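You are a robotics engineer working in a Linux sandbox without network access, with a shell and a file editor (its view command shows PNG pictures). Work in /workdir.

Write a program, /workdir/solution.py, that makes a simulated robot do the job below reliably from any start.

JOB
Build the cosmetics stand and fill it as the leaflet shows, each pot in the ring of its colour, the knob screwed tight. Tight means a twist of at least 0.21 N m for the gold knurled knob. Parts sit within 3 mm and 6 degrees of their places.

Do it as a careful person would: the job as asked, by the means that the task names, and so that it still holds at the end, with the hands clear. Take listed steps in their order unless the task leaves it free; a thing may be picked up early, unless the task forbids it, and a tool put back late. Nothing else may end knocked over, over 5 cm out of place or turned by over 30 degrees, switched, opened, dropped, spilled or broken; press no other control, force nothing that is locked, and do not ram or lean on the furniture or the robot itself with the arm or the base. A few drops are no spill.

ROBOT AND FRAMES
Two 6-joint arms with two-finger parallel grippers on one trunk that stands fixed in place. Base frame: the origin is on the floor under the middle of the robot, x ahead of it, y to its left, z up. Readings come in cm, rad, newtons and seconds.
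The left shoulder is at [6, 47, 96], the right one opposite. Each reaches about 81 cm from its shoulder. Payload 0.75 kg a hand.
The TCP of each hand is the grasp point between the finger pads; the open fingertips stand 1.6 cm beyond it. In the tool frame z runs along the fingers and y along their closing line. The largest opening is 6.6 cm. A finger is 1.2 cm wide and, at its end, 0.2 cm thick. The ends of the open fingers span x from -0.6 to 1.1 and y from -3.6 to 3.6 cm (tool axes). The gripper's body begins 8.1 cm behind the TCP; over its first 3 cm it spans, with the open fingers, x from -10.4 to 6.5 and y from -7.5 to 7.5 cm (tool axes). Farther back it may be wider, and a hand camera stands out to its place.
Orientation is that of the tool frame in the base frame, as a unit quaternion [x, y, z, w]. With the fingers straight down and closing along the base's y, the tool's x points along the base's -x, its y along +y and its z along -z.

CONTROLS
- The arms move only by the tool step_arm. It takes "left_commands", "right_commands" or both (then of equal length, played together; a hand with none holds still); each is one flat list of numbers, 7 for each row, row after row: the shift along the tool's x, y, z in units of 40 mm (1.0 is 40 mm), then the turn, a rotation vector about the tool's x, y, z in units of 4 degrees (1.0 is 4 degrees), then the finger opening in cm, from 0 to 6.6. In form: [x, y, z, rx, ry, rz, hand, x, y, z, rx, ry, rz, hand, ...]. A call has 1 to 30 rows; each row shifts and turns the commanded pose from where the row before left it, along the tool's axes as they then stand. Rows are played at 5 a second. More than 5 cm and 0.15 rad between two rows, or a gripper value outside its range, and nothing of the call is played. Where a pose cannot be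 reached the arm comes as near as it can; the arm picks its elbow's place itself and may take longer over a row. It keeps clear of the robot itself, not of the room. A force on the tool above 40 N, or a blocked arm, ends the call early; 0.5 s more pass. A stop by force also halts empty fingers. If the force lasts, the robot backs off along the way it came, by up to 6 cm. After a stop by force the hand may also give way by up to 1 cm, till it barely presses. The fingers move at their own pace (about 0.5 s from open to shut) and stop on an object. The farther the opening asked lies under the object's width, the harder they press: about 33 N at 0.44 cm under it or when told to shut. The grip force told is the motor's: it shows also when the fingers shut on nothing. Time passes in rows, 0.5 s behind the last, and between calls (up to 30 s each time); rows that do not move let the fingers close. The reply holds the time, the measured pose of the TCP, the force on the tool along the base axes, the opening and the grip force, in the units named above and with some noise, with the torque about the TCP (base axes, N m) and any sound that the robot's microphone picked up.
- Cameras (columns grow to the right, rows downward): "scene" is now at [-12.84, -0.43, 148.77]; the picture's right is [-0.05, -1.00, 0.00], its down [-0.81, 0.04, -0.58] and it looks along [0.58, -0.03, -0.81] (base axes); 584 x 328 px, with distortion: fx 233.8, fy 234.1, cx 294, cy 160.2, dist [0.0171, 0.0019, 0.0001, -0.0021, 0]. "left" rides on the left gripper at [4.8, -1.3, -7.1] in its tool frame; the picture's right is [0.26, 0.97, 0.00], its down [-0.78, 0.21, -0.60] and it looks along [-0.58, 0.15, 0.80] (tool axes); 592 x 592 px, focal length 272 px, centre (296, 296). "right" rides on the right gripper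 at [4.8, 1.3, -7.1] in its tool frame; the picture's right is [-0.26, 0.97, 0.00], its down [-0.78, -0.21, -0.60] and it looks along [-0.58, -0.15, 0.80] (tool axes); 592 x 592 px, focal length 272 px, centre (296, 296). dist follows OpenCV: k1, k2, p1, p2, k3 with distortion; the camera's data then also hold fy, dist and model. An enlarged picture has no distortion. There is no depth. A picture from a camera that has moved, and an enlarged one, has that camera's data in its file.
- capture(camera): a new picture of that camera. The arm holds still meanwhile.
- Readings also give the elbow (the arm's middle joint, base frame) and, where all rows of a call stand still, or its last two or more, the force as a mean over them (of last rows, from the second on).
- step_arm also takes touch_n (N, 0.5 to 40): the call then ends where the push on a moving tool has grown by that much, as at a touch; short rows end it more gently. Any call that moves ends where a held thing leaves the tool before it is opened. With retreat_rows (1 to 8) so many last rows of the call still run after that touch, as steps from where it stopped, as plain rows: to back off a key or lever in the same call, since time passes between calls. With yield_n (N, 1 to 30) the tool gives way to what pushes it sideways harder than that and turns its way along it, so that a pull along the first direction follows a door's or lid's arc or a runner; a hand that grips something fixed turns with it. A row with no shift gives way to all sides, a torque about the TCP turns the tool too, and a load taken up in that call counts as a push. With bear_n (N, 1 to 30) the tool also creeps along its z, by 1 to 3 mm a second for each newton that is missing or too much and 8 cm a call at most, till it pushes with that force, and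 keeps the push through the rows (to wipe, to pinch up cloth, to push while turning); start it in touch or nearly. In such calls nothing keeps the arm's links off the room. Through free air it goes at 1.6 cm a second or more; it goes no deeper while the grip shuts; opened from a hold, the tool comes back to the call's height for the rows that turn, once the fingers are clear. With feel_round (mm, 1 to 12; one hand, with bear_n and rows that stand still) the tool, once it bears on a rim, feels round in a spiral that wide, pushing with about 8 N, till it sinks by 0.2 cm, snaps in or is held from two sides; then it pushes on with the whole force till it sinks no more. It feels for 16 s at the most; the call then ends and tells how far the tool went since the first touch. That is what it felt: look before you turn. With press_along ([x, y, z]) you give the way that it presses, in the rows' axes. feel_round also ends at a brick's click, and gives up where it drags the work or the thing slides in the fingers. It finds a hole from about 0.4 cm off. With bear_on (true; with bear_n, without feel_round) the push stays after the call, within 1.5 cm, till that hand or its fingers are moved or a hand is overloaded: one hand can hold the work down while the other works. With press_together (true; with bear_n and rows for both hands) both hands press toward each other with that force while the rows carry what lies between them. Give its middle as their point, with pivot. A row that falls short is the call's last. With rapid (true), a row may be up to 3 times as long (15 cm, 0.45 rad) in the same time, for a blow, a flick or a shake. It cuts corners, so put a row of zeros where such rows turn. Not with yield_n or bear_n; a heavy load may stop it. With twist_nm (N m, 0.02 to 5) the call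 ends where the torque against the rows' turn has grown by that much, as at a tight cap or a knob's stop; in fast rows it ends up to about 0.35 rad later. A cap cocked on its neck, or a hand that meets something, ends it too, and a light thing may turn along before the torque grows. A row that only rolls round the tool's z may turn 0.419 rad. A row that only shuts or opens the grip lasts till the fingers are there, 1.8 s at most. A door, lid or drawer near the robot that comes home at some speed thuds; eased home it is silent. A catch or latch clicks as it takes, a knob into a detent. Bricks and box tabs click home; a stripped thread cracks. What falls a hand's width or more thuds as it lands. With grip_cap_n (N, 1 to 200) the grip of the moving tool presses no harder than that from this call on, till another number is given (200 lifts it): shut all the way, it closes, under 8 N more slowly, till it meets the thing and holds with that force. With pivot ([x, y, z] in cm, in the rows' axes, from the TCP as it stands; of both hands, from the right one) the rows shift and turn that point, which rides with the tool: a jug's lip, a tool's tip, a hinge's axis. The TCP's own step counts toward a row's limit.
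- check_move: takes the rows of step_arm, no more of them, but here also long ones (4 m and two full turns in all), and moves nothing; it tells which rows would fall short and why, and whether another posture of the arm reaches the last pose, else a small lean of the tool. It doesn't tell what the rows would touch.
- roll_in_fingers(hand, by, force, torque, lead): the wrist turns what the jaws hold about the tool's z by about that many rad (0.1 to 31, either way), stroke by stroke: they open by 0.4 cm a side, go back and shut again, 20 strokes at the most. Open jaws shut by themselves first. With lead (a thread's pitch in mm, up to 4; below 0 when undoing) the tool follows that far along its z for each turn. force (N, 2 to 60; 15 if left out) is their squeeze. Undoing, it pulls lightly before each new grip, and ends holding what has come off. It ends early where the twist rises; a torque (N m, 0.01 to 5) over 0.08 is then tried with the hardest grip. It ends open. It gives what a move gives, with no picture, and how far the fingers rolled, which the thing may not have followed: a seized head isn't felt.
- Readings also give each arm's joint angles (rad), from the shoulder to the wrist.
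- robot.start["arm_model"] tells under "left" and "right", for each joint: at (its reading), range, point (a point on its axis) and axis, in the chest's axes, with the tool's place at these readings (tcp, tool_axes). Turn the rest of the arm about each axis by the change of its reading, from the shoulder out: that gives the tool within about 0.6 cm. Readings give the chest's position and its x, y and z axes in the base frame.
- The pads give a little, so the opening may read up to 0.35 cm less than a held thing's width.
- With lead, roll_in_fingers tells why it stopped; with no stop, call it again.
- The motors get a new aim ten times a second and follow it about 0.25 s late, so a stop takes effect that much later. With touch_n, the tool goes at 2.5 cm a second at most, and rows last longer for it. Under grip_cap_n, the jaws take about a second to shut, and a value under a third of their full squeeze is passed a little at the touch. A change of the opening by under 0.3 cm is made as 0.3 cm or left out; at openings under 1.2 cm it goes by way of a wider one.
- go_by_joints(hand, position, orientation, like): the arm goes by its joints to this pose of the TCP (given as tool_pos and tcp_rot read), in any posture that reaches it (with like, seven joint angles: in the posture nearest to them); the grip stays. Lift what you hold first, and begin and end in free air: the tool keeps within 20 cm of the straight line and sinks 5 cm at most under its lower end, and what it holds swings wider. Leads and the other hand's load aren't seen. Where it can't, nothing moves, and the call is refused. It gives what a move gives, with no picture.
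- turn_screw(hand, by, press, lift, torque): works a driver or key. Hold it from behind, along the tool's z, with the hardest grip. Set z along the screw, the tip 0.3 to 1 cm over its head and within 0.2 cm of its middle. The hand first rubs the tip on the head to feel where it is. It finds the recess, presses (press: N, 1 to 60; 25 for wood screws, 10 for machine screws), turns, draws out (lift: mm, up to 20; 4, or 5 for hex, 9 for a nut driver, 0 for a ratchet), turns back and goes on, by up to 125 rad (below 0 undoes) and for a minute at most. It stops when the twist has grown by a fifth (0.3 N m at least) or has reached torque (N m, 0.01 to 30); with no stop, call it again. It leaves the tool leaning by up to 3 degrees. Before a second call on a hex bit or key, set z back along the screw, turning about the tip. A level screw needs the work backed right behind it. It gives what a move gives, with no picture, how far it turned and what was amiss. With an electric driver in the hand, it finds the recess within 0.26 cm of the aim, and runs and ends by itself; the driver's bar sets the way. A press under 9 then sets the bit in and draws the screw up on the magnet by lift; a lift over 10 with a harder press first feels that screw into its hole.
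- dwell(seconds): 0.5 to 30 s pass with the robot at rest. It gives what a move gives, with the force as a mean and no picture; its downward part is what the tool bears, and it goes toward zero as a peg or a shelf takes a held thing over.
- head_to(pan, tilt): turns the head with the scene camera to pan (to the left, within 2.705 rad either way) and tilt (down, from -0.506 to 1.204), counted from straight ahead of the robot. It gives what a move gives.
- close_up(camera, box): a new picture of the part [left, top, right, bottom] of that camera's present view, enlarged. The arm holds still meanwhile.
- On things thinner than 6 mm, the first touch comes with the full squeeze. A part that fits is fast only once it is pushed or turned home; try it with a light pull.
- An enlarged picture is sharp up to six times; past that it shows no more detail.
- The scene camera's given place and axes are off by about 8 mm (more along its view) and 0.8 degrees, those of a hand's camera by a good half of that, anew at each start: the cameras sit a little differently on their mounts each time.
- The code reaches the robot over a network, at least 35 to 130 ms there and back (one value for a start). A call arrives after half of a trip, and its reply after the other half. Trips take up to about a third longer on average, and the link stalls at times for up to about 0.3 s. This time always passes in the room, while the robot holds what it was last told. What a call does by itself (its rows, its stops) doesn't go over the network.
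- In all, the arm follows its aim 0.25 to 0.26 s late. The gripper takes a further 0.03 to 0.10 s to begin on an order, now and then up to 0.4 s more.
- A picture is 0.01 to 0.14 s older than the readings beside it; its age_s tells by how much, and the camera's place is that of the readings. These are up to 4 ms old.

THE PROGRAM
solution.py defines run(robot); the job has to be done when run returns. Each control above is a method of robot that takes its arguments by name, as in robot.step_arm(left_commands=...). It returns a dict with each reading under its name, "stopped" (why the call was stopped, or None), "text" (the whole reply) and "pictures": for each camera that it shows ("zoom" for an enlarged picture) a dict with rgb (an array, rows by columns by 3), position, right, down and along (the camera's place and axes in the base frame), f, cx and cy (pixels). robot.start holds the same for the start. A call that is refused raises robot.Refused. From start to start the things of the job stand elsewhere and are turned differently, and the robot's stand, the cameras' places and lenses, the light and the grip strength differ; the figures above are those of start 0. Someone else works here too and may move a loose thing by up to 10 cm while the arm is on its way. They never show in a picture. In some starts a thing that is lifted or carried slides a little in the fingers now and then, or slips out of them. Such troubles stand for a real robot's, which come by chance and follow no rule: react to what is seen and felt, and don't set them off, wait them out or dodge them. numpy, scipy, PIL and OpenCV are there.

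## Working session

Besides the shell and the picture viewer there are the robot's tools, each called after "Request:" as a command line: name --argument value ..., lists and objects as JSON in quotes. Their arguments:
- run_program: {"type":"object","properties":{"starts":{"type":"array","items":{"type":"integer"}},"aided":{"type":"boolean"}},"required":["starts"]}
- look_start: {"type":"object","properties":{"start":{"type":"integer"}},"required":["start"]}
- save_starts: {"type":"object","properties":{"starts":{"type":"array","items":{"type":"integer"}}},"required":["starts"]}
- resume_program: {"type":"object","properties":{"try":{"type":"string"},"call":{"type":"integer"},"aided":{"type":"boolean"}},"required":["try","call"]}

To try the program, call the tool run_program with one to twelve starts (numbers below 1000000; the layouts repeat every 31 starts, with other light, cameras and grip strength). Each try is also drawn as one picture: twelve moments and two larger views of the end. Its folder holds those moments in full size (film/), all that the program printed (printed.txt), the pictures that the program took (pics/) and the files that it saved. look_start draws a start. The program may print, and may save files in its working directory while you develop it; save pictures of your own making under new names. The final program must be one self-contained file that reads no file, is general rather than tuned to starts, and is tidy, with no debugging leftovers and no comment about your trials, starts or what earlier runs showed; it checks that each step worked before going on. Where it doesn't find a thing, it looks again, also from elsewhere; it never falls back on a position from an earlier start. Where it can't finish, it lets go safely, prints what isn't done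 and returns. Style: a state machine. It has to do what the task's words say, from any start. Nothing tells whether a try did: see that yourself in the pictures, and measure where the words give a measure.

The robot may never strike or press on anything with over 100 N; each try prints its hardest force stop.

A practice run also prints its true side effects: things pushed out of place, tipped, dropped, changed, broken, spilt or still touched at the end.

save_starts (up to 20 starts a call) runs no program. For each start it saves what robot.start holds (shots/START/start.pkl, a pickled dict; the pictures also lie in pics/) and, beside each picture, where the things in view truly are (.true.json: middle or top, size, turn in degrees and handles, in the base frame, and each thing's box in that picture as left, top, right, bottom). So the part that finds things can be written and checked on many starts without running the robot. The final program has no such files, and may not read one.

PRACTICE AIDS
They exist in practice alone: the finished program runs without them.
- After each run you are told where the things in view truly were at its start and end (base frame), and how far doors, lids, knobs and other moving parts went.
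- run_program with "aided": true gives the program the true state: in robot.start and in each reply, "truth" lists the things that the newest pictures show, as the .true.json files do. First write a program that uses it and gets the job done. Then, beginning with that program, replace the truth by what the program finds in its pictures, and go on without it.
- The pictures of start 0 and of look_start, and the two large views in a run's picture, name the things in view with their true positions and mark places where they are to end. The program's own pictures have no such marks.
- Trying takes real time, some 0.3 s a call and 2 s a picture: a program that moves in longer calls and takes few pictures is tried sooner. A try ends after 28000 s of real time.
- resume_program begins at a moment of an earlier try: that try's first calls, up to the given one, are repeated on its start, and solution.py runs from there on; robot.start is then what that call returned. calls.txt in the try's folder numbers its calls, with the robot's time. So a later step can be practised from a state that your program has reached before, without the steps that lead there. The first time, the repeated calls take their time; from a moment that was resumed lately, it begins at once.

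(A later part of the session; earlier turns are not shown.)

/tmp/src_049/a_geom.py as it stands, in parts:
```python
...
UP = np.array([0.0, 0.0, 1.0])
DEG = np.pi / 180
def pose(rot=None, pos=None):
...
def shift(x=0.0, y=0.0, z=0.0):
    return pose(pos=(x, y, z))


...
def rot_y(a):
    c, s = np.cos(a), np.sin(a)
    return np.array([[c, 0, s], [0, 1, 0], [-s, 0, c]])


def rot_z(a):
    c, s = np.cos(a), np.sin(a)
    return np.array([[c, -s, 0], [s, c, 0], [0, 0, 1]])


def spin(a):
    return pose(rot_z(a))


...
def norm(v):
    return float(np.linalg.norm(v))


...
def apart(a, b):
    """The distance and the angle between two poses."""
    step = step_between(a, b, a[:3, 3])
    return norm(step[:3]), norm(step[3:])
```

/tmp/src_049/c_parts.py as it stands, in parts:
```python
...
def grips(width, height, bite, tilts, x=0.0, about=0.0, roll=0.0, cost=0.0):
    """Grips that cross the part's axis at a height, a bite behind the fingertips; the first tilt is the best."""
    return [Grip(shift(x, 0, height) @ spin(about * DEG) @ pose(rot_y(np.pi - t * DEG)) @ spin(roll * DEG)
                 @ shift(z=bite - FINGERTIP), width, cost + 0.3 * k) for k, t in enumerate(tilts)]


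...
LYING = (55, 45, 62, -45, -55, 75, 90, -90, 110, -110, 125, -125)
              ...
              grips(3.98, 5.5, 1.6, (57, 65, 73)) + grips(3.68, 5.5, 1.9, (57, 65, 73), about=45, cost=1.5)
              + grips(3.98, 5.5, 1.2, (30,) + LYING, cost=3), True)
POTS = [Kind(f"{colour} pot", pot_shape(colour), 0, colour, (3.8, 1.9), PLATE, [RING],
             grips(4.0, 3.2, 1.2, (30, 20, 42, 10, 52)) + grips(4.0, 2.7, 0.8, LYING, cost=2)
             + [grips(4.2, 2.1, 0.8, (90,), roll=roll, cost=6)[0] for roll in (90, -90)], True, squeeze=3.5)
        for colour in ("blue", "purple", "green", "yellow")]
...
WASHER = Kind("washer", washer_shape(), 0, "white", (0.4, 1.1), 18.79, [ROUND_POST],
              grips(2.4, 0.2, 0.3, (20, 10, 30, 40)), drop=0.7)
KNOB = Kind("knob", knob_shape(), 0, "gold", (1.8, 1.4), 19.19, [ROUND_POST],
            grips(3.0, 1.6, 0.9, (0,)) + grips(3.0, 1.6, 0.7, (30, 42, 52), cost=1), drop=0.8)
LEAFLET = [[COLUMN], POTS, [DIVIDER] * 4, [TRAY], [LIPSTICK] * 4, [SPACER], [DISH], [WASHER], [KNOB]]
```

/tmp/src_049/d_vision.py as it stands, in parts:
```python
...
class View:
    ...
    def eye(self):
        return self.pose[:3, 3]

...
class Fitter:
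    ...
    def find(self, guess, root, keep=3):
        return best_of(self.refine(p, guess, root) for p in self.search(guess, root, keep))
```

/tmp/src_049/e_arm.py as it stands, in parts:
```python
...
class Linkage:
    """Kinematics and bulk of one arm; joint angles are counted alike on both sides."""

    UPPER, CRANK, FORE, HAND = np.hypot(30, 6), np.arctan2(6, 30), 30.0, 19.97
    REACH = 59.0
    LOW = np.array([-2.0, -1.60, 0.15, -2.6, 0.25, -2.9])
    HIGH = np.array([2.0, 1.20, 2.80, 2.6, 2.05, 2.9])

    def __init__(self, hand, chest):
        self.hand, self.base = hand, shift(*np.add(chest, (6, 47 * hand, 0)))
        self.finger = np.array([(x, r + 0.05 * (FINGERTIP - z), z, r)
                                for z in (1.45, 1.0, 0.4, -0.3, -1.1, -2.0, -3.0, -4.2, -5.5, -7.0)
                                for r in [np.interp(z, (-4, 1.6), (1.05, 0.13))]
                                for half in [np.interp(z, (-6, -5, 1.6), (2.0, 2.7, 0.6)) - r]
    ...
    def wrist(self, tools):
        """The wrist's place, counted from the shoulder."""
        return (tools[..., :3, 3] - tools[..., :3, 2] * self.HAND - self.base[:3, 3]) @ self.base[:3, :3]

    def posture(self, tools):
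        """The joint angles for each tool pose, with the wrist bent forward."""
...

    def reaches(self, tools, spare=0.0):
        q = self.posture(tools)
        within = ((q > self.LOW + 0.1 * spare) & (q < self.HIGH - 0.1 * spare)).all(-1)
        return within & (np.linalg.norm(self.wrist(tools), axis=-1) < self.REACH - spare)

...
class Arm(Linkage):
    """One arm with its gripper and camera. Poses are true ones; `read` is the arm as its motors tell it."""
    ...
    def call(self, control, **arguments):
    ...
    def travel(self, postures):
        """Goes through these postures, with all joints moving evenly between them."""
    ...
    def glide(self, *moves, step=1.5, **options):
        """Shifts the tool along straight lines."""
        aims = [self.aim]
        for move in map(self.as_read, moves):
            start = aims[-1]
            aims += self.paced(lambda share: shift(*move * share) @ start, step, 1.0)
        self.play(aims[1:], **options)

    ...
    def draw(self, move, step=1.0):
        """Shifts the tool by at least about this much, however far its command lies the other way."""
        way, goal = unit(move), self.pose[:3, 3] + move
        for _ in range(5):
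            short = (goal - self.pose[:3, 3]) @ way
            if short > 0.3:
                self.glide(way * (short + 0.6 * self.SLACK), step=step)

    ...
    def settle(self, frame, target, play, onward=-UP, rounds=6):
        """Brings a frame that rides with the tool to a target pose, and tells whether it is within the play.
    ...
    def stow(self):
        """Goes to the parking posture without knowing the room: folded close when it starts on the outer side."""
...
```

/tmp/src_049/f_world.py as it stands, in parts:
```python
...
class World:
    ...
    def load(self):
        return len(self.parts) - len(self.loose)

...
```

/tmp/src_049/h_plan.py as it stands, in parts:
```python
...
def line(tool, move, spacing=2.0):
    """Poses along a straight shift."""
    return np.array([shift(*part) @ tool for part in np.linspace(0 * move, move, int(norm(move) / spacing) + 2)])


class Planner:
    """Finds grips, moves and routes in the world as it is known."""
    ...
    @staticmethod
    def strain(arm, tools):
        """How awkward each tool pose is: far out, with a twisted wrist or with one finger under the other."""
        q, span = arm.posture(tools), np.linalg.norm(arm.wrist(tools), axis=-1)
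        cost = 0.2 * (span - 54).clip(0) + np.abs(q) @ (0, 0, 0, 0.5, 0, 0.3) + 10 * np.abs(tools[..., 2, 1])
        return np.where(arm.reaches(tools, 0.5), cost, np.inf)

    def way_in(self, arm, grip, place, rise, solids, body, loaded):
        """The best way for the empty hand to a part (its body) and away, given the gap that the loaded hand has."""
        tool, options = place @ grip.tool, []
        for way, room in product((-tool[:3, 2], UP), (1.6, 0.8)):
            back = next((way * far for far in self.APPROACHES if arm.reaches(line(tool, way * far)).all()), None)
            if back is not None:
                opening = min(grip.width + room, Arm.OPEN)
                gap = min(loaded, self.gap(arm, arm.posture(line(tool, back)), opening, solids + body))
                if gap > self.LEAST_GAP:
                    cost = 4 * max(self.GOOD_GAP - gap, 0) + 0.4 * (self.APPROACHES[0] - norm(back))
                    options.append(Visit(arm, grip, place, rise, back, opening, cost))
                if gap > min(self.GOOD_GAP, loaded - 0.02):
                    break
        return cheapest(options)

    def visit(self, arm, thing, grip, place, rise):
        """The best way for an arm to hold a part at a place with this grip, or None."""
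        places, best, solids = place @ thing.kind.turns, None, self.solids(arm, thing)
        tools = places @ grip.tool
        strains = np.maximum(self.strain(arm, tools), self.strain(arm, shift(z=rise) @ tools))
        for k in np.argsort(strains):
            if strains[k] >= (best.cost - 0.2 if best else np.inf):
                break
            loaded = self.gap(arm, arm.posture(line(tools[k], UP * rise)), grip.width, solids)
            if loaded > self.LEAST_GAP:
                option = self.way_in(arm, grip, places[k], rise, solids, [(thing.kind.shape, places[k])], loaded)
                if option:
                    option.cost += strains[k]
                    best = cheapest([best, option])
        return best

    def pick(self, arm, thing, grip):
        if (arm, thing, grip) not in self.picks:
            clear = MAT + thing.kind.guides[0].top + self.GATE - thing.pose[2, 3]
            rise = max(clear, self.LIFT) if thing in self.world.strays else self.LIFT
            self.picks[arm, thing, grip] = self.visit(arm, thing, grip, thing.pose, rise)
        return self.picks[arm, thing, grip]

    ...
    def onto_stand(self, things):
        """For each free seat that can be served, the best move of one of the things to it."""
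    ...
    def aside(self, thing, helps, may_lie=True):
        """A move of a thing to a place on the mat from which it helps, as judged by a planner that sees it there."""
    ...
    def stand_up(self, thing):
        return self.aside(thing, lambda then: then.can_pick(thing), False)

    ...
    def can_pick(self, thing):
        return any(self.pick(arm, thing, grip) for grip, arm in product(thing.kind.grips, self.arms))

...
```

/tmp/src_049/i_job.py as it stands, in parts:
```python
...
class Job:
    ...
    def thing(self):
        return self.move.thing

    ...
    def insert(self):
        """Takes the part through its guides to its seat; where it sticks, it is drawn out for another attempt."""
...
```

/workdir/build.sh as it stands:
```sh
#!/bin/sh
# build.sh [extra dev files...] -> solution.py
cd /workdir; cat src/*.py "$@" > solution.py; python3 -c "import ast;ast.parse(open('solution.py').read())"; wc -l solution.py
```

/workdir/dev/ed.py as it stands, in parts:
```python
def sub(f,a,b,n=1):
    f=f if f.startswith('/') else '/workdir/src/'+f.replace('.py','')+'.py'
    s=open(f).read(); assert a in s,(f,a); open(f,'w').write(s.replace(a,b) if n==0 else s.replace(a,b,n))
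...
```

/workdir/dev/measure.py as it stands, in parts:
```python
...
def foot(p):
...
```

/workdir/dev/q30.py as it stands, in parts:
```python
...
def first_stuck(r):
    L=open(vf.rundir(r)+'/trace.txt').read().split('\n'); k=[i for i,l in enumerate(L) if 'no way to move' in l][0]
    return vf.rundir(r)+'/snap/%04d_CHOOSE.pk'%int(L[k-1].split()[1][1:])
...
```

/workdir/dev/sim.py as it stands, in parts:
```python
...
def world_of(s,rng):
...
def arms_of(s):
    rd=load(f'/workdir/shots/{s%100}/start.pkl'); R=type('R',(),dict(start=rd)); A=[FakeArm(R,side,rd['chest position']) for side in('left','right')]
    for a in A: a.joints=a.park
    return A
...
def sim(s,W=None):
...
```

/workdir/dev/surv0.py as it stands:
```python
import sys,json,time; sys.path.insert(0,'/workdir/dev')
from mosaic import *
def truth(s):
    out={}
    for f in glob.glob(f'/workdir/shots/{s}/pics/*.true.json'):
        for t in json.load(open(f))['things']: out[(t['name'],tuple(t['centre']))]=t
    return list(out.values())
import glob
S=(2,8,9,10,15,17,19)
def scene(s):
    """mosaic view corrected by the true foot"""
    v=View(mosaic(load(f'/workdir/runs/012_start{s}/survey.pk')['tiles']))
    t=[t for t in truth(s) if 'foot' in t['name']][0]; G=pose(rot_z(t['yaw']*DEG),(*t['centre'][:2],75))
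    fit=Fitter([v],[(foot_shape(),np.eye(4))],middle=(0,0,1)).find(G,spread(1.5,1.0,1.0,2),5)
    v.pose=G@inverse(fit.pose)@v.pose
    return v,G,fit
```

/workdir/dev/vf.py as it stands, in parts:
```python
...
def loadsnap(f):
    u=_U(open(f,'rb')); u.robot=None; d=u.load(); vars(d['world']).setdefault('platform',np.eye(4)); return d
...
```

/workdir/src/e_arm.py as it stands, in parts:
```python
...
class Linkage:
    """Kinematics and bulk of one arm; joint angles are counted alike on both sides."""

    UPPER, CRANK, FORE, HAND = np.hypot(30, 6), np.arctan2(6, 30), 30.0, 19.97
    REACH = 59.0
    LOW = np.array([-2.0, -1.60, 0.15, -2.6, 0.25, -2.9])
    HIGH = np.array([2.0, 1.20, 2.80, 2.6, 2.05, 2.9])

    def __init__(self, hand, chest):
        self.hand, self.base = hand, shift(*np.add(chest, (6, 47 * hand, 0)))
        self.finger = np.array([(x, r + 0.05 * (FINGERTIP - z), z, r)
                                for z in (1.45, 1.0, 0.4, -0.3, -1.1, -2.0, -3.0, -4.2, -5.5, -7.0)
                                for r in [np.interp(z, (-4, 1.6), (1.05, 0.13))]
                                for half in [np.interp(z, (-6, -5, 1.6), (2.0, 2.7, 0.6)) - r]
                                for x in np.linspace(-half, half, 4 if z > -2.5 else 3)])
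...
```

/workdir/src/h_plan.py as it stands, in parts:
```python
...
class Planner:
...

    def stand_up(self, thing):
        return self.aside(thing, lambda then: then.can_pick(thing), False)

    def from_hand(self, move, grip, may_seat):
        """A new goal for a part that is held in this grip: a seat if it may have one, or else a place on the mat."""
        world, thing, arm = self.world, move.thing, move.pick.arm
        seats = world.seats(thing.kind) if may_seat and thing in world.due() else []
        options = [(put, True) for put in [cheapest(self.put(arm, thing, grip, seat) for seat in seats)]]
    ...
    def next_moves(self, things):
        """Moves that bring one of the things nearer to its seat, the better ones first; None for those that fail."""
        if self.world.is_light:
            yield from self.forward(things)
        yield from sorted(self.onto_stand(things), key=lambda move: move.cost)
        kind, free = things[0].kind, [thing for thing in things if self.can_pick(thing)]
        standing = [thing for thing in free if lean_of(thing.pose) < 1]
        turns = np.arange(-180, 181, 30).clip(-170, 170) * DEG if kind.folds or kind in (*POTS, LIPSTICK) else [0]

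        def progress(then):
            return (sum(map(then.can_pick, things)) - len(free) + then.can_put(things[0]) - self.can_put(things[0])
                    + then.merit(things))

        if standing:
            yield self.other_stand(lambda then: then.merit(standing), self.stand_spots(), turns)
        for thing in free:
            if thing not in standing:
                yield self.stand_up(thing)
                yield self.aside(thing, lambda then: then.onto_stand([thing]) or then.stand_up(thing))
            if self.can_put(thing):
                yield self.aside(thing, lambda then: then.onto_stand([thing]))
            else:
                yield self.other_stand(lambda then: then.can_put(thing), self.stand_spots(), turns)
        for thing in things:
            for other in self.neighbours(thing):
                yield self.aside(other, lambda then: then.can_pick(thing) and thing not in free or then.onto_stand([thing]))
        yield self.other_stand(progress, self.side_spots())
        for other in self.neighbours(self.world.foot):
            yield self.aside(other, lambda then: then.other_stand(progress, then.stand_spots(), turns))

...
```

```bash
cd /workdir && python3 - <<'E'
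import pickle
m=pickle.load(open('shots/0/start.pkl','rb'))['arm_model']['left']; print(m['range'])
E
cat > dev/t_reach.py <<'E'


def run(robot):
    arm=Arm(robot,'left',robot.start['chest position']); arm.stow()
    Linkage.REACH=61
    for tilt in (40,48):
      rot=rot_z(-0.75)@rot_y(np.pi-tilt*DEG)
      def tool(span,dz):
        w=arm.base[:3,3]+rot_z(-0.75)@(np.sqrt(span**2-dz**2),0,dz)
        return pose(rot,w+rot[:,2]*arm.HAND)
      for span in (58.5,59.3,59.8,60.1,60.35):
        t=tool(span,16); way=t[:3,2]
        try:
            arm.travel([arm.posture(shift(*-7*way)@t)])
            ok=arm.settle(np.eye(4),shift(*way*-3.5)@t,(0.2,0.12,0.3),way,rounds=4)
            for short, step in ((0.9, 1.0), (0.3, 0.35), (0.0, 0.35)):
                left = (t - arm.pose)[:3, 3]
                if left @ way > short + 0.1:
                    arm.glide(left - way * short, step=step)
            r=arm.call('dwell',seconds=.5)
            print(tilt,span,ok,'miss',(arm.pose-t)[:3,3].round(2),'%.1f'%(apart(arm.pose,t)[1]/DEG),'aimspan %.2f'%norm(arm.read.wrist(arm.aim)),'F',r['left_wrist_force'],'q',np.round(arm.joints,2))
            a=arm.pose; arm.draw(UP*4); r=arm.call('dwell',seconds=.5); print('   lift',(arm.pose-a)[:3,3].round(2),r['left_wrist_force'])
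        except Trouble as e: print(tilt,span,'TROUBLE',e)
E
./build.sh dev/t_reach.py
```

```text
[[-3.05433, 3.05433], [-1.81514, 1.22173], [0.0, 0.0], [0.03491, 3.10669], [-3.05433, 3.05433], [-1.8326, 2.19911], [-3.05433, 3.05433]]
2663 solution.py
```

Request:
run_program --starts '[0]'

```text
start 0: the program ran to its end; ended at 159 s after 127 calls; force stops 0; side effects: none; picture: runs/050_start0/film.png
truly, at the start (base frame, cm): cream stand foot middle [53.0, 0.8, 85.3], turned -90.0 degrees; grooved cream column middle [33.5, -10.9, 77.5], turned -56.0 degrees; small green pot middle [42.1, -43.9, 76.1], turned -174.0 degrees; pink divider middle [60.0, -14.2, 78.0], turned 0.0 degrees; red lipstick middle [34.4, -23.0, 77.6], turned -51.0 degrees; small blue pot middle [39.8, -32.1, 77.1], turned -166.0 degrees; pink divider middle [60.0, -18.2, 78.0], turned 0.0 degrees; red lipstick middle [53.4, -21.6, 78.6], turned 158.0 degrees; small yellow pot middle [37.0, 1.3, 77.1], turned 24.0 degrees; pink divider middle [60.0, -22.2, 78.0], turned 0.0 degrees; red lipstick middle [62.3, -41.4, 77.6], turned 100.0 degrees; small purple pot middle [50.0, -28.5, 77.1], turned -101.0 degrees; pink divider middle [60.0, -26.2, 78.0], turned 0.0 degrees; red lipstick middle [42.0, -21.3, 78.6], turned -35.0 degrees; cream lipstick tray middle [64.0, 33.4, 76.3], turned 35.0 degrees; gold spacer middle [53.3, -11.7, 78.3], turned -80.0 degrees
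truly, at the end (base frame, cm): cream stand foot middle [53.0, 0.8, 85.3], turned -90.0 degrees; grooved cream column middle [33.5, -10.9, 77.5], turned -56.0 degrees; small green pot middle [42.1, -43.9, 76.1], turned -174.0 degrees; pink divider middle [60.0, -14.2, 78.0], turned 0.0 degrees; red lipstick middle [34.4, -23.0, 77.6], turned -51.0 degrees; small blue pot middle [39.8, -32.1, 77.1], turned -166.0 degrees; pink divider middle [60.0, -18.2, 78.0], turned 0.0 degrees; red lipstick middle [53.4, -21.6, 78.6], turned 158.0 degrees; small yellow pot middle [37.0, 1.3, 77.1], turned 24.0 degrees; pink divider middle [60.0, -22.2, 78.0], turned 0.0 degrees; red lipstick middle [62.3, -41.4, 77.6], turned 100.0 degrees; small purple pot middle [50.0, -28.5, 77.1], turned -101.0 degrees; pink divider middle [60.0, -26.2, 78.0], turned 0.0 degrees; red lipstick middle [42.0, -21.3, 78.6], turned -35.0 degrees; cream lipstick tray middle [64.0, 33.4, 76.3], turned 35.0 degrees; gold spacer middle [53.3, -11.7, 78.3], turned -80.0 degrees
40 58.5 True miss [0.09 0.04 0.02] 0.0 aimspan 58.67 F [-14.9, 14.4, -2.9] q [-0.75  0.84  0.72 -0.    0.89  0.  ]
   lift [ 0.15 -0.1   4.65] [-14.5, 14.3, -4.8]
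40 59.3 True miss [-0.05  0.05  0.06] 0.5 aimspan 59.31 F [-16.6, 15.0, -3.1] q [-0.75  0.88  0.64  0.01  0.91 -0.  ]
   lift [0.07 0.01 4.56] [-5.7, 6.7, -0.7]
40 59.8 True miss [ 0.09 -0.05  0.05] 0.2 aimspan 59.91 F [-16.9, 15.5, -3.5] q [-0.75  0.95  0.51  0.    0.98 -0.  ]
   lift [-0.28  0.31  4.07] [-1.6, 2.2, 2.5]
40 60.1 True miss [-0.02  0.11 -0.  ] 0.1 aimspan 60.07 F [-15.6, 14.0, -1.3] q [-0.75  0.96  0.48  0.    1.    0.  ]
   lift [-0.38  0.36  3.74] [-1.1, 1.7, 0.0]
40 60.35 True miss [0.04 0.03 0.05] 0.2 aimspan 60.39 F [-2.2, 2.8, 1.7] q [-0.75  1.02  0.36 -0.    1.06 -0.  ]
   lift [-0.47  0.43  2.97] [-1.6, 1.2, 0.7]
48 58.5 True miss [ 0.04  0.05 -0.03] 0.3 aimspan 58.61 F [-16.5, 14.8, -2.8] q [-0.75  0.83  0.74 -0.    0.73  0.  ]
   lift [ 0.1  -0.06  4.67] [-16.4, 15.0, -4.5]
48 59.3 True miss [-0.01  0.02  0.05] 0.2 aimspan 59.30 F [-16.9, 15.4, -3.7] q [-0.75  0.89  0.62  0.    0.79 -0.  ]
   lift [0.04 0.04 4.52] [-2.6, 2.5, 1.6]
48 59.8 True miss [ 0.07 -0.05 -0.02] 0.3 aimspan 59.85 F [-16.5, 15.7, -3.3] q [-0.75  0.94  0.52 -0.01  0.83  0.  ]
   lift [-0.43  0.44  4.18] [-1.9, 1.7, -1.5]
48 60.1 True miss [ 0.01 -0.01 -0.12] 0.4 aimspan 60.24 F [-15.3, 14.2, -2.5] q [-0.75  0.99  0.43 -0.    0.89  0.  ]
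   lift [-0.39  0.41  3.31] [-4.1, 4.2, 1.8]
48 60.35 True miss [0.05 0.01 0.  ] 0.1 aimspan 60.40 F [-12.6, 11.8, -2.8] q [-0.75  1.02  0.38 -0.    0.91  0.  ]
   lift [-0.34  0.33  1.47] [-0.1, 0.1, -2.1]
```

```bash
cd /workdir/dev && cat ed.py && python3 - <<'E'
from ed import *
sub('../src/e_arm.py',"""    REACH = 59.0
""","""    REACH, STRETCH = 59.0, 1.4      # how far out the wrist works well, and how much farther it gets
""")
sub('../src/e_arm.py',"""    def reaches(self, tools, spare=0.0):""","""    def reaches(self, tools, spare=0.0, stretch=0.0):""")
sub('../src/e_arm.py',"""axis=-1) < self.REACH - spare)""","""axis=-1) < self.REACH - spare + stretch)""")
sub('../src/h_plan.py',"""    def strain(arm, tools):""","""    def strain(arm, tools, stretch=0.0):""")
sub('../src/h_plan.py',"""        cost = 0.2 * (span - 54).clip(0) + np.abs(q) @ (0, 0, 0, 0.5, 0, 0.3) + 10 * np.abs(tools[..., 2, 1])
        return np.where(arm.reaches(tools, 0.5), cost, np.inf)""","""        cost = np.interp(span, (54, 58.5, 60), (0, 0.9, 6)) + np.abs(q) @ (0, 0, 0, 0.5, 0, 0.3) + 10 * np.abs(tools[..., 2, 1])
        return np.where(arm.reaches(tools, 0.5, stretch), cost, np.inf)""")
sub('../src/h_plan.py',"""            back = next((way * far for far in self.APPROACHES if arm.reaches(line(tool, way * far)).all()), None)
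""","""            backs = (way * far for far in self.APPROACHES)
            back = next((back for back in backs if arm.reaches(line(tool, back), 0, stretch).all()), None)
""")
sub('../src/h_plan.py',"""solids, body, loaded):""","""solids, body, loaded, stretch=0.0):""")
sub('../src/h_plan.py',"""    def visit(self, arm, thing, grip, place, rise):""","""    def visit(self, arm, thing, grip, place, rise, stretch=0.0):""")
sub('../src/h_plan.py',"""        strains = np.maximum(self.strain(arm, tools), self.strain(arm, shift(z=rise) @ tools))""","""        strains = np.maximum(self.strain(arm, tools, stretch), self.strain(arm, shift(z=rise) @ tools, stretch))""")
sub('../src/h_plan.py',"""[(thing.kind.shape, places[k])], loaded)""","""[(thing.kind.shape, places[k])], loaded, stretch)""")
sub('../src/h_plan.py',"""self.visit(arm, thing, grip, thing.pose, rise)""","""self.visit(arm, thing, grip, thing.pose, rise, Arm.STRETCH)""")
sub('../src/c_parts.py',"""              + grips(3.98, 5.5, 1.2, (30,) + LYING, cost=3), True)""","""              + grips(3.98, 5.5, 1.2, (30,) + LYING, cost=3) + grips(3.68, 5.5, 1.9, (48,), about=45, cost=4), True)""")
sub('../src/c_parts.py',"""grips(3.0, 1.6, 0.7, (30, 42, 52), cost=1)""","""grips(3.0, 1.6, 0.7, (30, 42, 52, 47), cost=1)""")
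E
cat > q40.py <<'E'
from core import *
import sim
W=sim.world_of(0,np.random.default_rng(0)); A=sim.arms_of(0)
for t in W.parts: t.pose=None
W.foot.pose=shift(40,-30,75); W.mat=shift(62,5,75)
for kind in dict.fromkeys(t.kind for t in W.parts):
    th=[t for t in W.parts if t.kind is kind][0]
    if kind in POTS[1:]: continue
    res=[]
    for yaw in (0,15,30,45) if kind.folds else (0,7):
        o=''
        for r in np.arange(64,82,0.5):
            th.pose=shift(6+r*np.cos(.75),47-r*np.sin(.75),75.7 if kind is WASHER else 75)@spin(-.75+yaw*DEG); P=Planner(W,A)
            o+='#' if any(P.pick(A[0],th,g) for g in kind.grips) else '.'
        res.append((64+(o+'.').find('.')/2-.5,64+o.rfind('#')/2))
    th.pose=None; print('%-10s'%kind.name,res)
E
python3 q40.py
```

```text
def sub(f,a,b,n=1):
    f=f if f.startswith('/') else '/workdir/src/'+f.replace('.py','')+'.py'
    s=open(f).read(); assert a in s,(f,a); open(f,'w').write(s.replace(a,b) if n==0 else s.replace(a,b,n))
def between(f,a,b,new):
    f=f if f.startswith('/') else '/workdir/src/'+f.replace('.py','')+'.py'
    s=open(f).read(); i=s.index(a); j=s.index(b,i) if b else len(s); open(f,'w').write(s[:i]+new+s[j:])
column     [(73.0, 73.0), (74.0, 74.0), (73.0, 73.0), (68.0, 73.0)]
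blue pot   [(73.0, 73.0), (72.5, 72.5)]
divider    [(76.5, 76.5), (76.5, 76.5), (73.5, 73.5), (69.5, 69.5)]
tray       [(71.5, 71.5), (71.0, 71.0), (69.5, 69.5), (66.5, 66.5)]
lipstick   [(74.5, 74.5), (73.5, 73.5)]
spacer     [(74.5, 74.5), (73.5, 73.5)]
dish       [(72.5, 72.5), (72.0, 72.0)]
washer     [(71.5, 71.5), (71.0, 71.0)]
knob       [(72.5, 72.5), (72.0, 72.0)]
```

```bash
cd /workdir && cp /tmp/src_049/e_arm.py /tmp/src_049/h_plan.py src/ && cat > dev/t_reach.py <<'E'


def run(robot):
    arm=Arm(robot,'left',robot.start['chest position']); arm.stow()
    arm.travel([np.array([-0.3,0.6,0.9,0,-0.0+0.5,0])])
    for q5 in (0.5,0.2):
      for q2 in (1.15,1.19,1.21,1.23,1.25):
        t=arm.tool(np.array([-0.45,q2,0.70 if q5<.3 else 0.45,0,q5,0])); way=t[:3,2]
        if t[2,3]<84: t=arm.tool(np.array([-0.45,q2,1.68-q2,0,q5,0])); way=t[:3,2]
        try:
            arm.travel([arm.posture(shift(*-7*way)@t)])
            ok=arm.settle(np.eye(4),shift(*way*-3.5)@t,(0.2,0.12,0.3),way,rounds=4)
            for short, step in ((0.9, 1.0), (0.3, 0.35), (0.0, 0.35)):
                left = (t - arm.pose)[:3, 3]
                if left @ way > short + 0.1:
                    arm.glide(left - way * short, step=step)
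            r=arm.call('dwell',seconds=.5)
            print(q5,q2,t[:3,3].round(0),ok,'miss',(arm.pose-t)[:3,3].round(2),'%.1f'%(apart(arm.pose,t)[1]/DEG),'aim',arm.read.posture(arm.aim)[1].round(3),'F',r['left_wrist_force'],'q',np.round(arm.joints,3))
        except Trouble as e: print(q5,q2,'TROUBLE',e)
E
cat > /tmp/chk.py <<'E'
import sys; sys.path.insert(0,'/workdir/dev')
from core import *
a=Linkage(1,(0,0,96))
for q5 in (.5,.2):
  for q2 in (1.15,1.25):
    t=a.tool(np.array([-0.45,q2,1.68-q2,0,q5,0])); print(t[:3,3].round(1),norm(a.wrist(t)).round(1), a.tool(np.array([-0.45,q2,0.70 if q5<.3 else 0.45,0,q5,0]))[:3,3].round(1))
E
python3 /tmp/chk.py
```

```text
Traceback (most recent call last):
  File "/tmp/chk.py", line 6, in <module>
    t=a.tool(np.array([-0.45,q2,1.68-q2,0,q5,0])); print(t[:3,3].round(1),norm(a.wrist(t)).round(1), a.tool(np.array([-0.45,q2,0.70 if q5<.3 else 0.45,0,q5,0]))[:3,3].round(1))
                                                                          ^^^^^^^^^^^^^^^^^^^^^^
AttributeError: 'float' object has no attribute 'round'
```

```bash
cd /workdir && cat > dev/t_reach.py <<'E'


def run(robot):
    arm=Arm(robot,'left',robot.start['chest position']); arm.stow()
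    arm.travel([np.array([-0.08,0.6,0.9,0,0.5,0])])
    for q5 in (0.4,0.22):
      for q2 in (1.15,1.19,1.21,1.23,1.25):
        t=arm.tool(np.array([-0.08,q2,1.74-q2,0,q5,0])); way=t[:3,2]
        try:
            arm.travel([arm.posture(shift(*-7*way)@t)])
            ok=arm.settle(np.eye(4),shift(*way*-3.5)@t,(0.2,0.12,0.3),way,rounds=4)
            for short, step in ((0.9, 1.0), (0.3, 0.35), (0.0, 0.35)):
                left = (t - arm.pose)[:3, 3]
                if left @ way > short + 0.1:
                    arm.glide(left - way * short, step=step)
            r=arm.call('dwell',seconds=.5)
            print(q5,q2,t[:3,3].round(0),ok,'miss',(arm.pose-t)[:3,3].round(2),'%.1f'%(apart(arm.pose,t)[1]/DEG),'aim',arm.read.posture(arm.aim)[1].round(3),'F',r['left_wrist_force'],'q',np.round(arm.joints,3))
        except Trouble as e: print(q5,q2,'TROUBLE',e)
E
./build.sh dev/t_reach.py
```

```text
2658 solution.py
```

Request:
run_program --starts '[0]'

```text
start 0: the program ran to its end; ended at 104 s after 73 calls; force stops 0; side effects: none; picture: runs/051_start0/film.png
truly, at the start (base frame, cm): cream stand foot middle [53.0, 0.8, 85.3], turned -90.0 degrees; grooved cream column middle [33.5, -10.9, 77.5], turned -56.0 degrees; small green pot middle [42.1, -43.9, 76.1], turned -174.0 degrees; pink divider middle [60.0, -14.2, 78.0], turned 0.0 degrees; red lipstick middle [34.4, -23.0, 77.6], turned -51.0 degrees; small blue pot middle [39.8, -32.1, 77.1], turned -166.0 degrees; pink divider middle [60.0, -18.2, 78.0], turned 0.0 degrees; red lipstick middle [53.4, -21.6, 78.6], turned 158.0 degrees; small yellow pot middle [37.0, 1.3, 77.1], turned 24.0 degrees; pink divider middle [60.0, -22.2, 78.0], turned 0.0 degrees; red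 lipstick middle [62.3, -41.4, 77.6], turned 100.0 degrees; small purple pot middle [50.0, -28.5, 77.1], turned -101.0 degrees; pink divider middle [60.0, -26.2, 78.0], turned 0.0 degrees; red lipstick middle [42.0, -21.3, 78.6], turned -35.0 degrees; cream lipstick tray middle [64.0, 33.4, 76.3], turned 35.0 degrees; gold spacer middle [53.3, -11.7, 78.3], turned -80.0 degrees
truly, at the end (base frame, cm): cream stand foot middle [53.0, 0.8, 85.3], turned -90.0 degrees; grooved cream column middle [33.5, -10.9, 77.5], turned -56.0 degrees; small green pot middle [42.1, -43.9, 76.1], turned -174.0 degrees; pink divider middle [60.0, -14.2, 78.0], turned 0.0 degrees; red lipstick middle [34.4, -23.0, 77.6], turned -51.0 degrees; small blue pot middle [39.8, -32.1, 77.1], turned -166.0 degrees; pink divider middle [60.0, -18.2, 78.0], turned 0.0 degrees; red lipstick middle [53.4, -21.6, 78.6], turned 158.0 degrees; small yellow pot middle [37.0, 1.3, 77.1], turned 24.0 degrees; pink divider middle [60.0, -22.2, 78.0], turned 0.0 degrees; red lipstick middle [62.3, -41.4, 77.6], turned 100.0 degrees; small purple pot middle [50.0, -28.5, 77.1], turned -101.0 degrees; pink divider middle [60.0, -26.2, 78.0], turned 0.0 degrees; red lipstick middle [42.0, -21.3, 78.6], turned -35.0 degrees; cream lipstick tray middle [64.0, 33.4, 76.3], turned 35.0 degrees; gold spacer middle [53.3, -11.7, 78.3], turned -80.0 degrees
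0.4 1.15 [82. 41. 87.] True miss [0.03 0.08 0.07] 0.4 aim 1.143 F [-23.0, 2.3, 2.6] q [-7.900e-02  1.147e+00  5.970e-01 -1.000e-03  3.910e-01 -3.000e-03]
0.4 1.19 [82. 41. 86.] True miss [ 0.03  0.08 -0.  ] 0.2 aim 1.183 F [-24.6, 2.5, 2.5] q [-0.078  1.192  0.547 -0.011  0.4    0.012]
0.4 1.21 [82. 41. 85.] True miss [ 0.03 -0.1   0.02] 0.4 aim 1.199 F [-23.4, 2.2, 3.4] q [-0.082  1.208  0.538  0.009  0.387 -0.011]
0.4 1.23 [82. 41. 85.] True miss [0.01 0.02 0.07] 0.2 aim 1.223 F [-24.0, 1.4, 3.3] q [-0.08   1.229  0.51   0.003  0.4   -0.   ]
0.4 1.25 [82. 41. 84.] True miss [-0.22  0.09 -0.02] 0.3 aim 1.238 F [-16.7, 1.0, 4.4] q [-0.078  1.225  0.542 -0.008  0.37   0.012]
0.22 1.15 [84. 41. 90.] False miss [-0.05 -0.03  0.07] 8.8 aim 1.381 F [-11.7, -6.8, 7.8] q [-0.087  1.127  0.733  2.658  0.059 -2.661]
0.22 1.19 TROUBLE the left arm fell short
0.22 1.21 TROUBLE the left arm fell short
0.22 1.23 [84. 41. 88.] False miss [ 0.    0.06 -0.02] 3.8 aim 1.221 F [-15.1, -4.6, 7.1] q [-0.059  1.224  0.541 -0.443  0.185  0.444]
0.22 1.25 [84. 41. 87.] True miss [-0.18  0.08  0.03] 0.2 aim 1.238 F [-20.8, 2.3, 3.9] q [-0.08   1.229  0.534  0.008  0.194 -0.009]
```

```bash
cd /workdir/dev && python3 - <<'E'
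from ed import *
sub('e_arm',"HIGH = np.array([2.0, 1.20,","HIGH = np.array([2.0, 1.22,")
sub('h_plan',"""    def strain(arm, tools):
        \"\"\"How awkward each tool pose is: far out, with a twisted wrist or with one finger under the other.\"\"\"
""","""    def strain(arm, tools, spare=0.5):
        \"\"\"How awkward each tool pose is: far out, with a twisted wrist or with one finger under the other.\"\"\"
""")
sub('h_plan',"""        return np.where(arm.reaches(tools, 0.5), cost, np.inf)""","""        return np.where(arm.reaches(tools, spare), cost + 5 * ~arm.reaches(tools, 0.5), np.inf)""")
sub('h_plan',"""    def visit(self, arm, thing, grip, place, rise):""","""    def visit(self, arm, thing, grip, place, rise, spare=0.5):""")
sub('h_plan',"""        strains = np.maximum(self.strain(arm, tools), self.strain(arm, shift(z=rise) @ tools))""","""        strains = np.maximum(self.strain(arm, tools, spare), self.strain(arm, shift(z=rise) @ tools, spare))""")
sub('h_plan',"""self.visit(arm, thing, grip, thing.pose, rise)""","""self.visit(arm, thing, grip, thing.pose, rise, spare=0.05)""")
sub('c_parts',"""(30, 42, 52, 47), cost=1)""","""(30, 42, 52, 47, 55), cost=1)""")
E
python3 q40.py
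```

```text
column     [(73.0, 75.5), (75.0, 75.0), (74.5, 74.5), (73.5, 73.5)]
blue pot   [(74.5, 74.5), (74.5, 74.5)]
divider    [(77.0, 77.0), (77.5, 77.5), (75.0, 75.0), (70.5, 70.5)]
tray       [(72.5, 72.5), (72.0, 72.0), (70.0, 70.0), (67.5, 67.5)]
lipstick   [(76.0, 76.0), (76.0, 76.0)]
spacer     [(76.0, 76.0), (76.0, 76.0)]
dish       [(73.5, 74.5), (74.0, 74.0)]
washer     [(72.0, 72.0), (72.0, 72.0)]
knob       [(73.5, 73.5), (74.0, 74.0)]
```

```bash
cd /workdir/dev && cat > q41.py <<'E'
from core import *
import sim
W=sim.world_of(0,np.random.default_rng(0)); A=sim.arms_of(0)
for t in W.parts: t.pose=None
W.foot.pose=shift(40,-30,75); W.mat=shift(62,5,75)
th=W.parts[-1]
for h,b in ((1.6,.7),(1.8,.6),(1.9,.5)):
  for t in (47,50,52,55,58,61):
    g=grips(3.0,h,b,(t,))[0]; res=[]
    for yaw in (0,4,8,11):
        best=0
        for r in np.arange(72,77,0.25):
            th.pose=shift(6+r*np.cos(.75),47-r*np.sin(.75),75)@spin(-.75+yaw*DEG); P=Planner(W,A)
            v=P.pick(A[0],th,g)
            if v: best=r; vv=v
        res.append(best)
    print(h,b,t,res,best and (A[0].posture(vv.tool).round(2),vv.back.round(1),round(vv.cost,1)))
E
python3 q41.py
```

```text
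1.6 0.7 47 [np.float64(73.75), np.float64(73.5), np.float64(73.5), np.float64(73.5)] (array([-0.73,  1.2 ,  0.72, -0.16,  0.4 ,  0.21]), array([-3.5,  3.7,  4.8]), np.float64(6.2))
1.6 0.7 50 [np.float64(74.0), np.float64(74.0), np.float64(74.0), np.float64(74.0)] (array([-0.73,  1.21,  0.74, -0.21,  0.33,  0.26]), array([0., 0., 7.]), np.float64(6.2))
1.6 0.7 52 [np.float64(74.25), np.float64(74.25), np.float64(74.25), np.float64(74.25)] (array([-0.73,  1.21,  0.76, -0.26,  0.28,  0.31]), array([0., 0., 7.]), np.float64(6.2))
1.6 0.7 55 [np.float64(73.75), np.float64(74.25), np.float64(73.0), np.float64(74.25)] (array([-0.81,  1.21,  0.78,  0.79,  0.29, -0.92]), array([0., 0., 7.]), np.float64(7.8))
1.6 0.7 58 [0, 0, 0, 0] 0
1.6 0.7 61 [0, 0, 0, 0] 0
1.8 0.6 47 [np.float64(73.75), np.float64(73.75), np.float64(73.75), np.float64(73.75)] (array([-0.73,  1.21,  0.7 , -0.16,  0.42,  0.21]), array([-3.5,  3.7,  4.8]), np.float64(6.1))
1.8 0.6 50 [np.float64(74.25), np.float64(74.25), np.float64(74.0), np.float64(74.25)] (array([-0.73,  1.21,  0.72, -0.2 ,  0.34,  0.25]), array([0., 0., 7.]), np.float64(6.1))
1.8 0.6 52 [np.float64(74.5), np.float64(74.5), np.float64(74.25), np.float64(74.5)] (array([-0.73,  1.21,  0.74, -0.25,  0.29,  0.29]), array([0., 0., 7.]), np.float64(6.1))
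1.8 0.6 55 [np.float64(74.0), np.float64(74.25), np.float64(73.25), np.float64(74.25)] (array([-0.81,  1.2 ,  0.79,  0.8 ,  0.28, -0.93]), array([0., 0., 7.]), np.float64(6.7))
1.8 0.6 58 [0, 0, 0, 0] 0
1.8 0.6 61 [0, 0, 0, 0] 0
1.9 0.5 47 [np.float64(74.0), np.float64(74.0), np.float64(73.75), np.float64(74.0)] (array([-0.73,  1.21,  0.68, -0.15,  0.43,  0.2 ]), array([-3.5,  3.7,  4.8]), np.float64(6.1))
1.9 0.5 50 [np.float64(74.25), np.float64(74.25), np.float64(74.25), np.float64(74.25)] (array([-0.73,  1.2 ,  0.73, -0.21,  0.34,  0.25]), array([0., 0., 7.]), np.float64(6.1))
1.9 0.5 52 [np.float64(74.5), np.float64(74.5), np.float64(74.5), np.float64(74.5)] (array([-0.73,  1.2 ,  0.75, -0.25,  0.29,  0.3 ]), array([0., 0., 7.]), np.float64(6.1))
1.9 0.5 55 [np.float64(74.25), np.float64(74.5), np.float64(74.75), np.float64(74.5)] (array([-0.81,  1.21,  0.78,  0.77,  0.29, -0.9 ]), array([0., 0., 7.]), np.float64(6.5))
1.9 0.5 58 [np.float64(74.25), np.float64(73.75), np.float64(73.5), np.float64(73.75)] (array([-0.65,  1.2 ,  0.82, -1.19,  0.39,  1.41]), array([-2.8,  5.2,  3.7]), np.float64(8.6))
1.9 0.5 61 [0, 0, 0, 0] 0
```

```bash
cd /workdir/dev && python3 - <<'E'
from ed import *
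sub('c_parts',"""grips(3.0, 1.6, 0.7, (30, 42, 52, 47, 55), cost=1), drop=0.8)""","""grips(3.0, 1.6, 0.7, (30, 42), cost=1) + grips(3.0, 1.8, 0.6, (52, 48), cost=2),
            drop=0.8)""")
sub('h_plan',"""    def stand_up(self, thing):
        return self.aside(thing, lambda then: then.can_pick(thing), False)
""","""    def stand_up(self, thing):
        return self.aside(thing, lambda then: then.can_pick(thing), False)

    def relay(self, thing, stops):
        \"\"\"The first move of a thing that gets onto the stand by way of at most so many stops on the mat.\"\"\"
        return self.aside(thing, lambda then: then.onto_stand([thing]) or stops > 1 and then.relay(thing, stops - 1))
""")
sub('h_plan',"""                yield self.aside(thing, lambda then: then.onto_stand([thing]))
            else:""","""                yield self.relay(thing, 1)
                yield self.relay(thing, 2)
            else:""")
E
cat > q42.py <<'E'
import vf,sim,sys,os,q30
from core import *
os.environ['V']='1'
for r in sys.argv[1:]:
    j=vf.loadsnap(q30.first_stuck(r)); sim.arms_of=lambda s:[setattr(a,'__class__',sim.FakeArm) or setattr(a,'joints',a.park) or a for a in j['arms']]
    sim.sim(11,j['world'])
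E
python3 q42.py 049_start49 049_start72
```

```text
11 7s 3 ASIDE-kno:l52/9.4 ASIDE-kno:r30/2.4 kno:r0/0.8
11 1s 2 ASIDE-kno:l0/0.6 kno:r0/7.5
```

```bash
cd /workdir/dev && (python3 sim.py $(seq 0 2 30) > /tmp/s0.txt 2>&1 &) ; V=0 python3 sim.py $(seq 1 2 29) > /tmp/s1.txt 2>&1; sleep 20; cat /tmp/s0.txt; cut -c1-420 /tmp/s1.txt
```

```text
0 26s 26 
2 22s 24 
4 26s 25 
6 22s 23 
8 23s 26 
10 31s 29 
12 32s 26 
14 26s 23 
16 32s 24 
18 27s 26 
20 23s 24 
22 28s 24 
24 21s 25 
26 21s 23 
28 32s 27 
30 21s 23 
1 25s 25 col:l57/2.8 HAULl30(37,0 +0) yel:r30/0.9 gre:r30/1.7 blu:r30/1.8 HAULr30(37,1 -30)[4s] pur:r42/4.5 HAULr30(37,1 +30) div:r40/1.8 div:r40/2.1 HAULr30(37,1 -120) HAULr30(37,1 -30) div:r40/2.2 ASIDE-lip:r55/3.9 div:r32/2.1 tra:l35/3.9 lip:l35/0.1 lip:r35/0.6 lip:l35/0.6 lip:l35/1.9 spa:l35/1.3 dis:l20/4.1 was:l20/3.6 PUSHr40(37,9 +0) kno:l0/0.4
3 34s 24 HAULl30(36,1 +0) col:r57/2.4 blu:r30/1.5 pur:r30/2.1 yel:r42/2.5 HAULl15(36,2 -60)[12s] gre:r30/2.3 div:r40/2.0 div:r40/2.3 HAULr30(36,2 +120) HAULl30(36,3 +30) div:r32/2.3 ASIDE-lip:l45/4.4 div:r32/2.4 tra:l35/4.5 lip:l25/0.8 lip:r35/1.1 lip:r35/1.4 lip:r25/4.1 spa:l35/1.2 dis:l20/4.0 was:l10/3.4 PUSHr40(35,7 +0) kno:l0/0.8
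5 22s 24 col:l57/2.7 yel:r30/0.1 HAULl30(42,-1 +0) pur:r30/1.7 blu:r30/3.0 HAULr30(42,-1 -60)[6s] gre:r30/3.3 div:r32/1.8 div:r40/2.1 HAULr30(42,-1 +97) div:r32/1.7 HAULl30(42,-1 +30) div:r40/2.4 tra:l35/4.4 lip:r35/0.5 lip:r35/1.1 lip:r35/1.5 lip:r35/3.8 spa:r35/0.3 dis:l20/5.2 was:l20/4.0 PUSHl40(44,-17 +0) ASIDE-kno:l0/0.5 kno:r0/0.5
7 30s 23 HAULl30(35,1 +0) col:l57/2.5 yel:l30/1.8 blu:r30/1.8 pur:r30/1.8 HAULl15(35,1 -60)[9s] gre:r30/2.0 div:r40/2.1 div:r32/2.3 HAULl30(35,1 +120) HAULr30(35,1 +30) div:r32/2.3 div:r32/2.4 tra:l35/4.5 lip:r35/1.0 lip:r35/1.1 lip:r35/1.4 lip:r25/3.8 spa:l35/1.2 dis:l20/4.0 was:l20/3.5 PUSHr40(32,5 +0) kno:l0/0.6
9 24s 24 HAULl30(41,8 +0) col:l57/2.6 pur:r30/1.8 ASIDE-spa:l25/1.2 HAULl30(35,0 +0) yel:l30/1.8 gre:r30/1.8 blu:r30/1.9 div:r40/2.2 div:r32/2.5 HAULl15(35,0 -60) div:r40/2.1 PUSHr30(36,9 +0) div:l40/3.0 tra:l28/4.5 lip:l35/0.7 lip:r35/1.0 lip:r90/6.3 ASIDE-lip:r90/6.3 lip:l110/8.2 spa:l35/1.3 dis:l20/4.1 was:l10/3.3 kno:l0/0.3
11 29s 25 HAULr45(42,1 +0) col:l57/3.9 blu:r30/1.3 yel:r30/1.4 gre:r20/2.8 pur:l52/8.3 div:r40/1.8 div:r40/1.9 HAULl30(42,1 -98) div:r32/3.3 ASIDE-lip:r35/1.5 HAULl30(42,1 -60) div:r40/1.9 tra:l28/3.7 lip:r35/0.6 lip:r35/1.1 lip:r35/1.3 HAULl30(42,1 +30)[4s] lip:r35/2.4 spa:l35/1.0 dis:l28/4.1 was:l30/5.1 PUSHl40(44,-17 +0) ASIDE-kno:l0/0.6 kno:r0/0.5
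13 22s 24 HAULl30(46,3 +0) col:l57/2.5 yel:l30/1.7 gre:l42/2.0 HAULl30(43,1 +0) pur:r30/0.6 blu:r30/1.7 div:r40/1.7 div:r40/1.8 HAULl30(43,1 -97) div:r40/2.2 PUSHr30(43,4 +0)[5s] HAULl30(43,4 -60) div:r40/4.6 tra:l35/4.1 lip:r35/0.3 lip:r35/0.9 lip:r35/1.3 lip:l55/9.3 spa:l65/4.4 dis:l20/4.1 was:l20/3.5 PUSHr40(43,15 +0) kno:l0/0.4
15 28s 25 HAULl30(37,5 +0) col:r57/4.5 yel:l30/1.1 HAULr30(35,1 +0) pur:r30/1.8 HAULl30(35,1 -30)[9s] gre:r30/3.5 ASIDE-blu:r90/9.1 blu:l55/3.8 div:r32/3.0 HAULl30(35,1 +30) div:r32/2.2 div:r32/3.0 HAULl15(35,1 +90) div:r32/3.0 tra:l35/4.5 lip:r25/0.8 lip:r35/1.0 lip:r35/1.2 lip:r35/3.5 spa:l35/0.9 dis:l20/4.1 was:l20/3.6 PUSHr40(35,8 +0) kno:l0/0.4
17 26s 25 HAULr45(47,-1 +0) col:l57/2.5 ASIDE-kno:l0/0.7 gre:r30/1.4 pur:r30/1.6 yel:l30/2.9 blu:r30/3.2 div:r40/1.8 div:r40/2.0 HAULr45(47,-1 -75) div:r40/1.9 HAULl45(47,-1 -90) div:r40/1.9 tra:l35/5.1 lip:r35/1.0 lip:r35/1.0 lip:r35/1.1 HAULr30(47,-1 +60)[5s] lip:r35/2.0 spa:l35/1.3 dis:l28/4.8 was:l30/5.0 PUSHl40(44,-17 +0) ASIDE-kno:l0/0.5 kno:r0/0.5
19 23s 25 HAULl30(46,6 +0) col:l57/2.5 yel:l30/2.0 ASIDE-kno:l0/0.6 HAULl30(37,0 +0) gre:r30/1.7 blu:r30/1.9 HAULl30(37,1 -60)[4s] pur:r30/2.6 div:r40/1.9 div:r32/2.1 HAULr30(37,2 +120) HAULr30(37,2 +30) div:r32/2.2 div:r32/2.2 tra:l35/4.5 lip:l35/0.8 lip:l35/0.7 lip:r35/0.8 lip:r55/5.0 spa:l35/1.3 dis:l20/4.1 was:l20/3.6 PUSHr40(39,11 +0) kno:l0/0.4
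21 35s 23 col:l57/2.6 HAULr30(35,-1 +0) yel:r30/1.9 gre:r30/2.8 blu:r62/8.6 HAULr30(35,-1 -30)[11s] pur:r30/3.3 div:r40/2.7 HAULr30(35,-1 +30)[4s] div:r32/2.3 div:r32/2.3 HAULr15(35,-1 +90) div:r32/2.4 tra:l35/4.5 lip:r35/1.0 lip:r35/1.2 lip:r35/1.5 lip:r35/3.3 spa:l35/1.3 dis:l20/3.9 was:l20/3.5 PUSHr40(32,5 +0) kno:l0/0.4
23 35s 27 HAULr30(37,-1 +0) col:l57/2.4 blu:r30/1.8 pur:r30/1.9 ASIDE-gre:r45/10.7 HAULl30(38,-1 -60)[8s] gre:r30/2.1 ASIDE-yel:l90/6.0 yel:l52/5.0 div:r40/2.0 div:r32/2.2 HAULr30(38,-1 +120) div:r40/2.9 ASIDE-lip:l62/5.6 HAULl30(38,-1 -30) div:r32/2.2 tra:l35/3.9 lip:r35/1.0 lip:l35/1.0 lip:r35/1.1 lip:r35/1.5 spa:r35/0.5 dis:l28/4.1 was:l20/3.6 PUSHl40(34,-2 +0) ASIDE-kno:r30/4.6 kno:r0/2.2
25 31s 22 col:l57/2.5 yel:l30/1.4 blu:r30/1.7 gre:r30/2.7 HAULr30(34,3 -30)[11s] pur:r30/3.6 div:r40/2.7 HAULl30(34,3 +30)[4s] div:r32/2.1 div:r32/3.0 HAULl30(34,3 +90) div:r32/3.1 tra:l35/4.6 lip:r35/1.0 lip:r35/1.1 lip:r35/1.5 lip:r35/3.6 spa:r35/1.0 dis:l20/4.5 was:l10/3.2 ASIDE-kno:l30/2.8 kno:l0/2.0
27 23s 24 col:l57/2.9 yel:l30/4.1 ASIDE-kno:l0/0.5 HAULl30(37,-1 +0) gre:r30/1.5 blu:r30/1.9 pur:r42/3.2 div:r40/2.0 div:r32/2.2 HAULl30(37,-1 -120) HAULl30(37,-1 -30) div:r40/2.1 div:r32/2.2 tra:l35/3.8 lip:r35/1.0 lip:r35/1.2 lip:r35/1.5 lip:r35/3.5 spa:l35/1.2 dis:l20/4.1 was:l20/3.5 PUSHl40(39,-11 +0) ASIDE-kno:l0/0.6 kno:r0/0.7
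29 24s 26 HAULl30(46,-1 +0) col:r55/6.4 yel:l30/1.4 ASIDE-kno:l0/0.7 HAULr30(37,-1 +0) pur:r30/1.8 gre:r30/1.8 blu:r30/2.0 div:r40/2.0 div:r40/2.1 HAULr30(37,-1 -120) HAULl30(37,-1 -30) div:r40/2.1 ASIDE-lip:r45/2.7 div:r32/2.1 tra:l35/3.9 lip:l35/1.0 lip:r35/1.0 lip:r55/6.0 lip:r55/6.1 spa:l55/6.2 dis:l28/4.1 was:l20/3.5 PUSHl40(39,-11 +0) ASIDE-kno:l0/0.6 kno:r0/0.7
```

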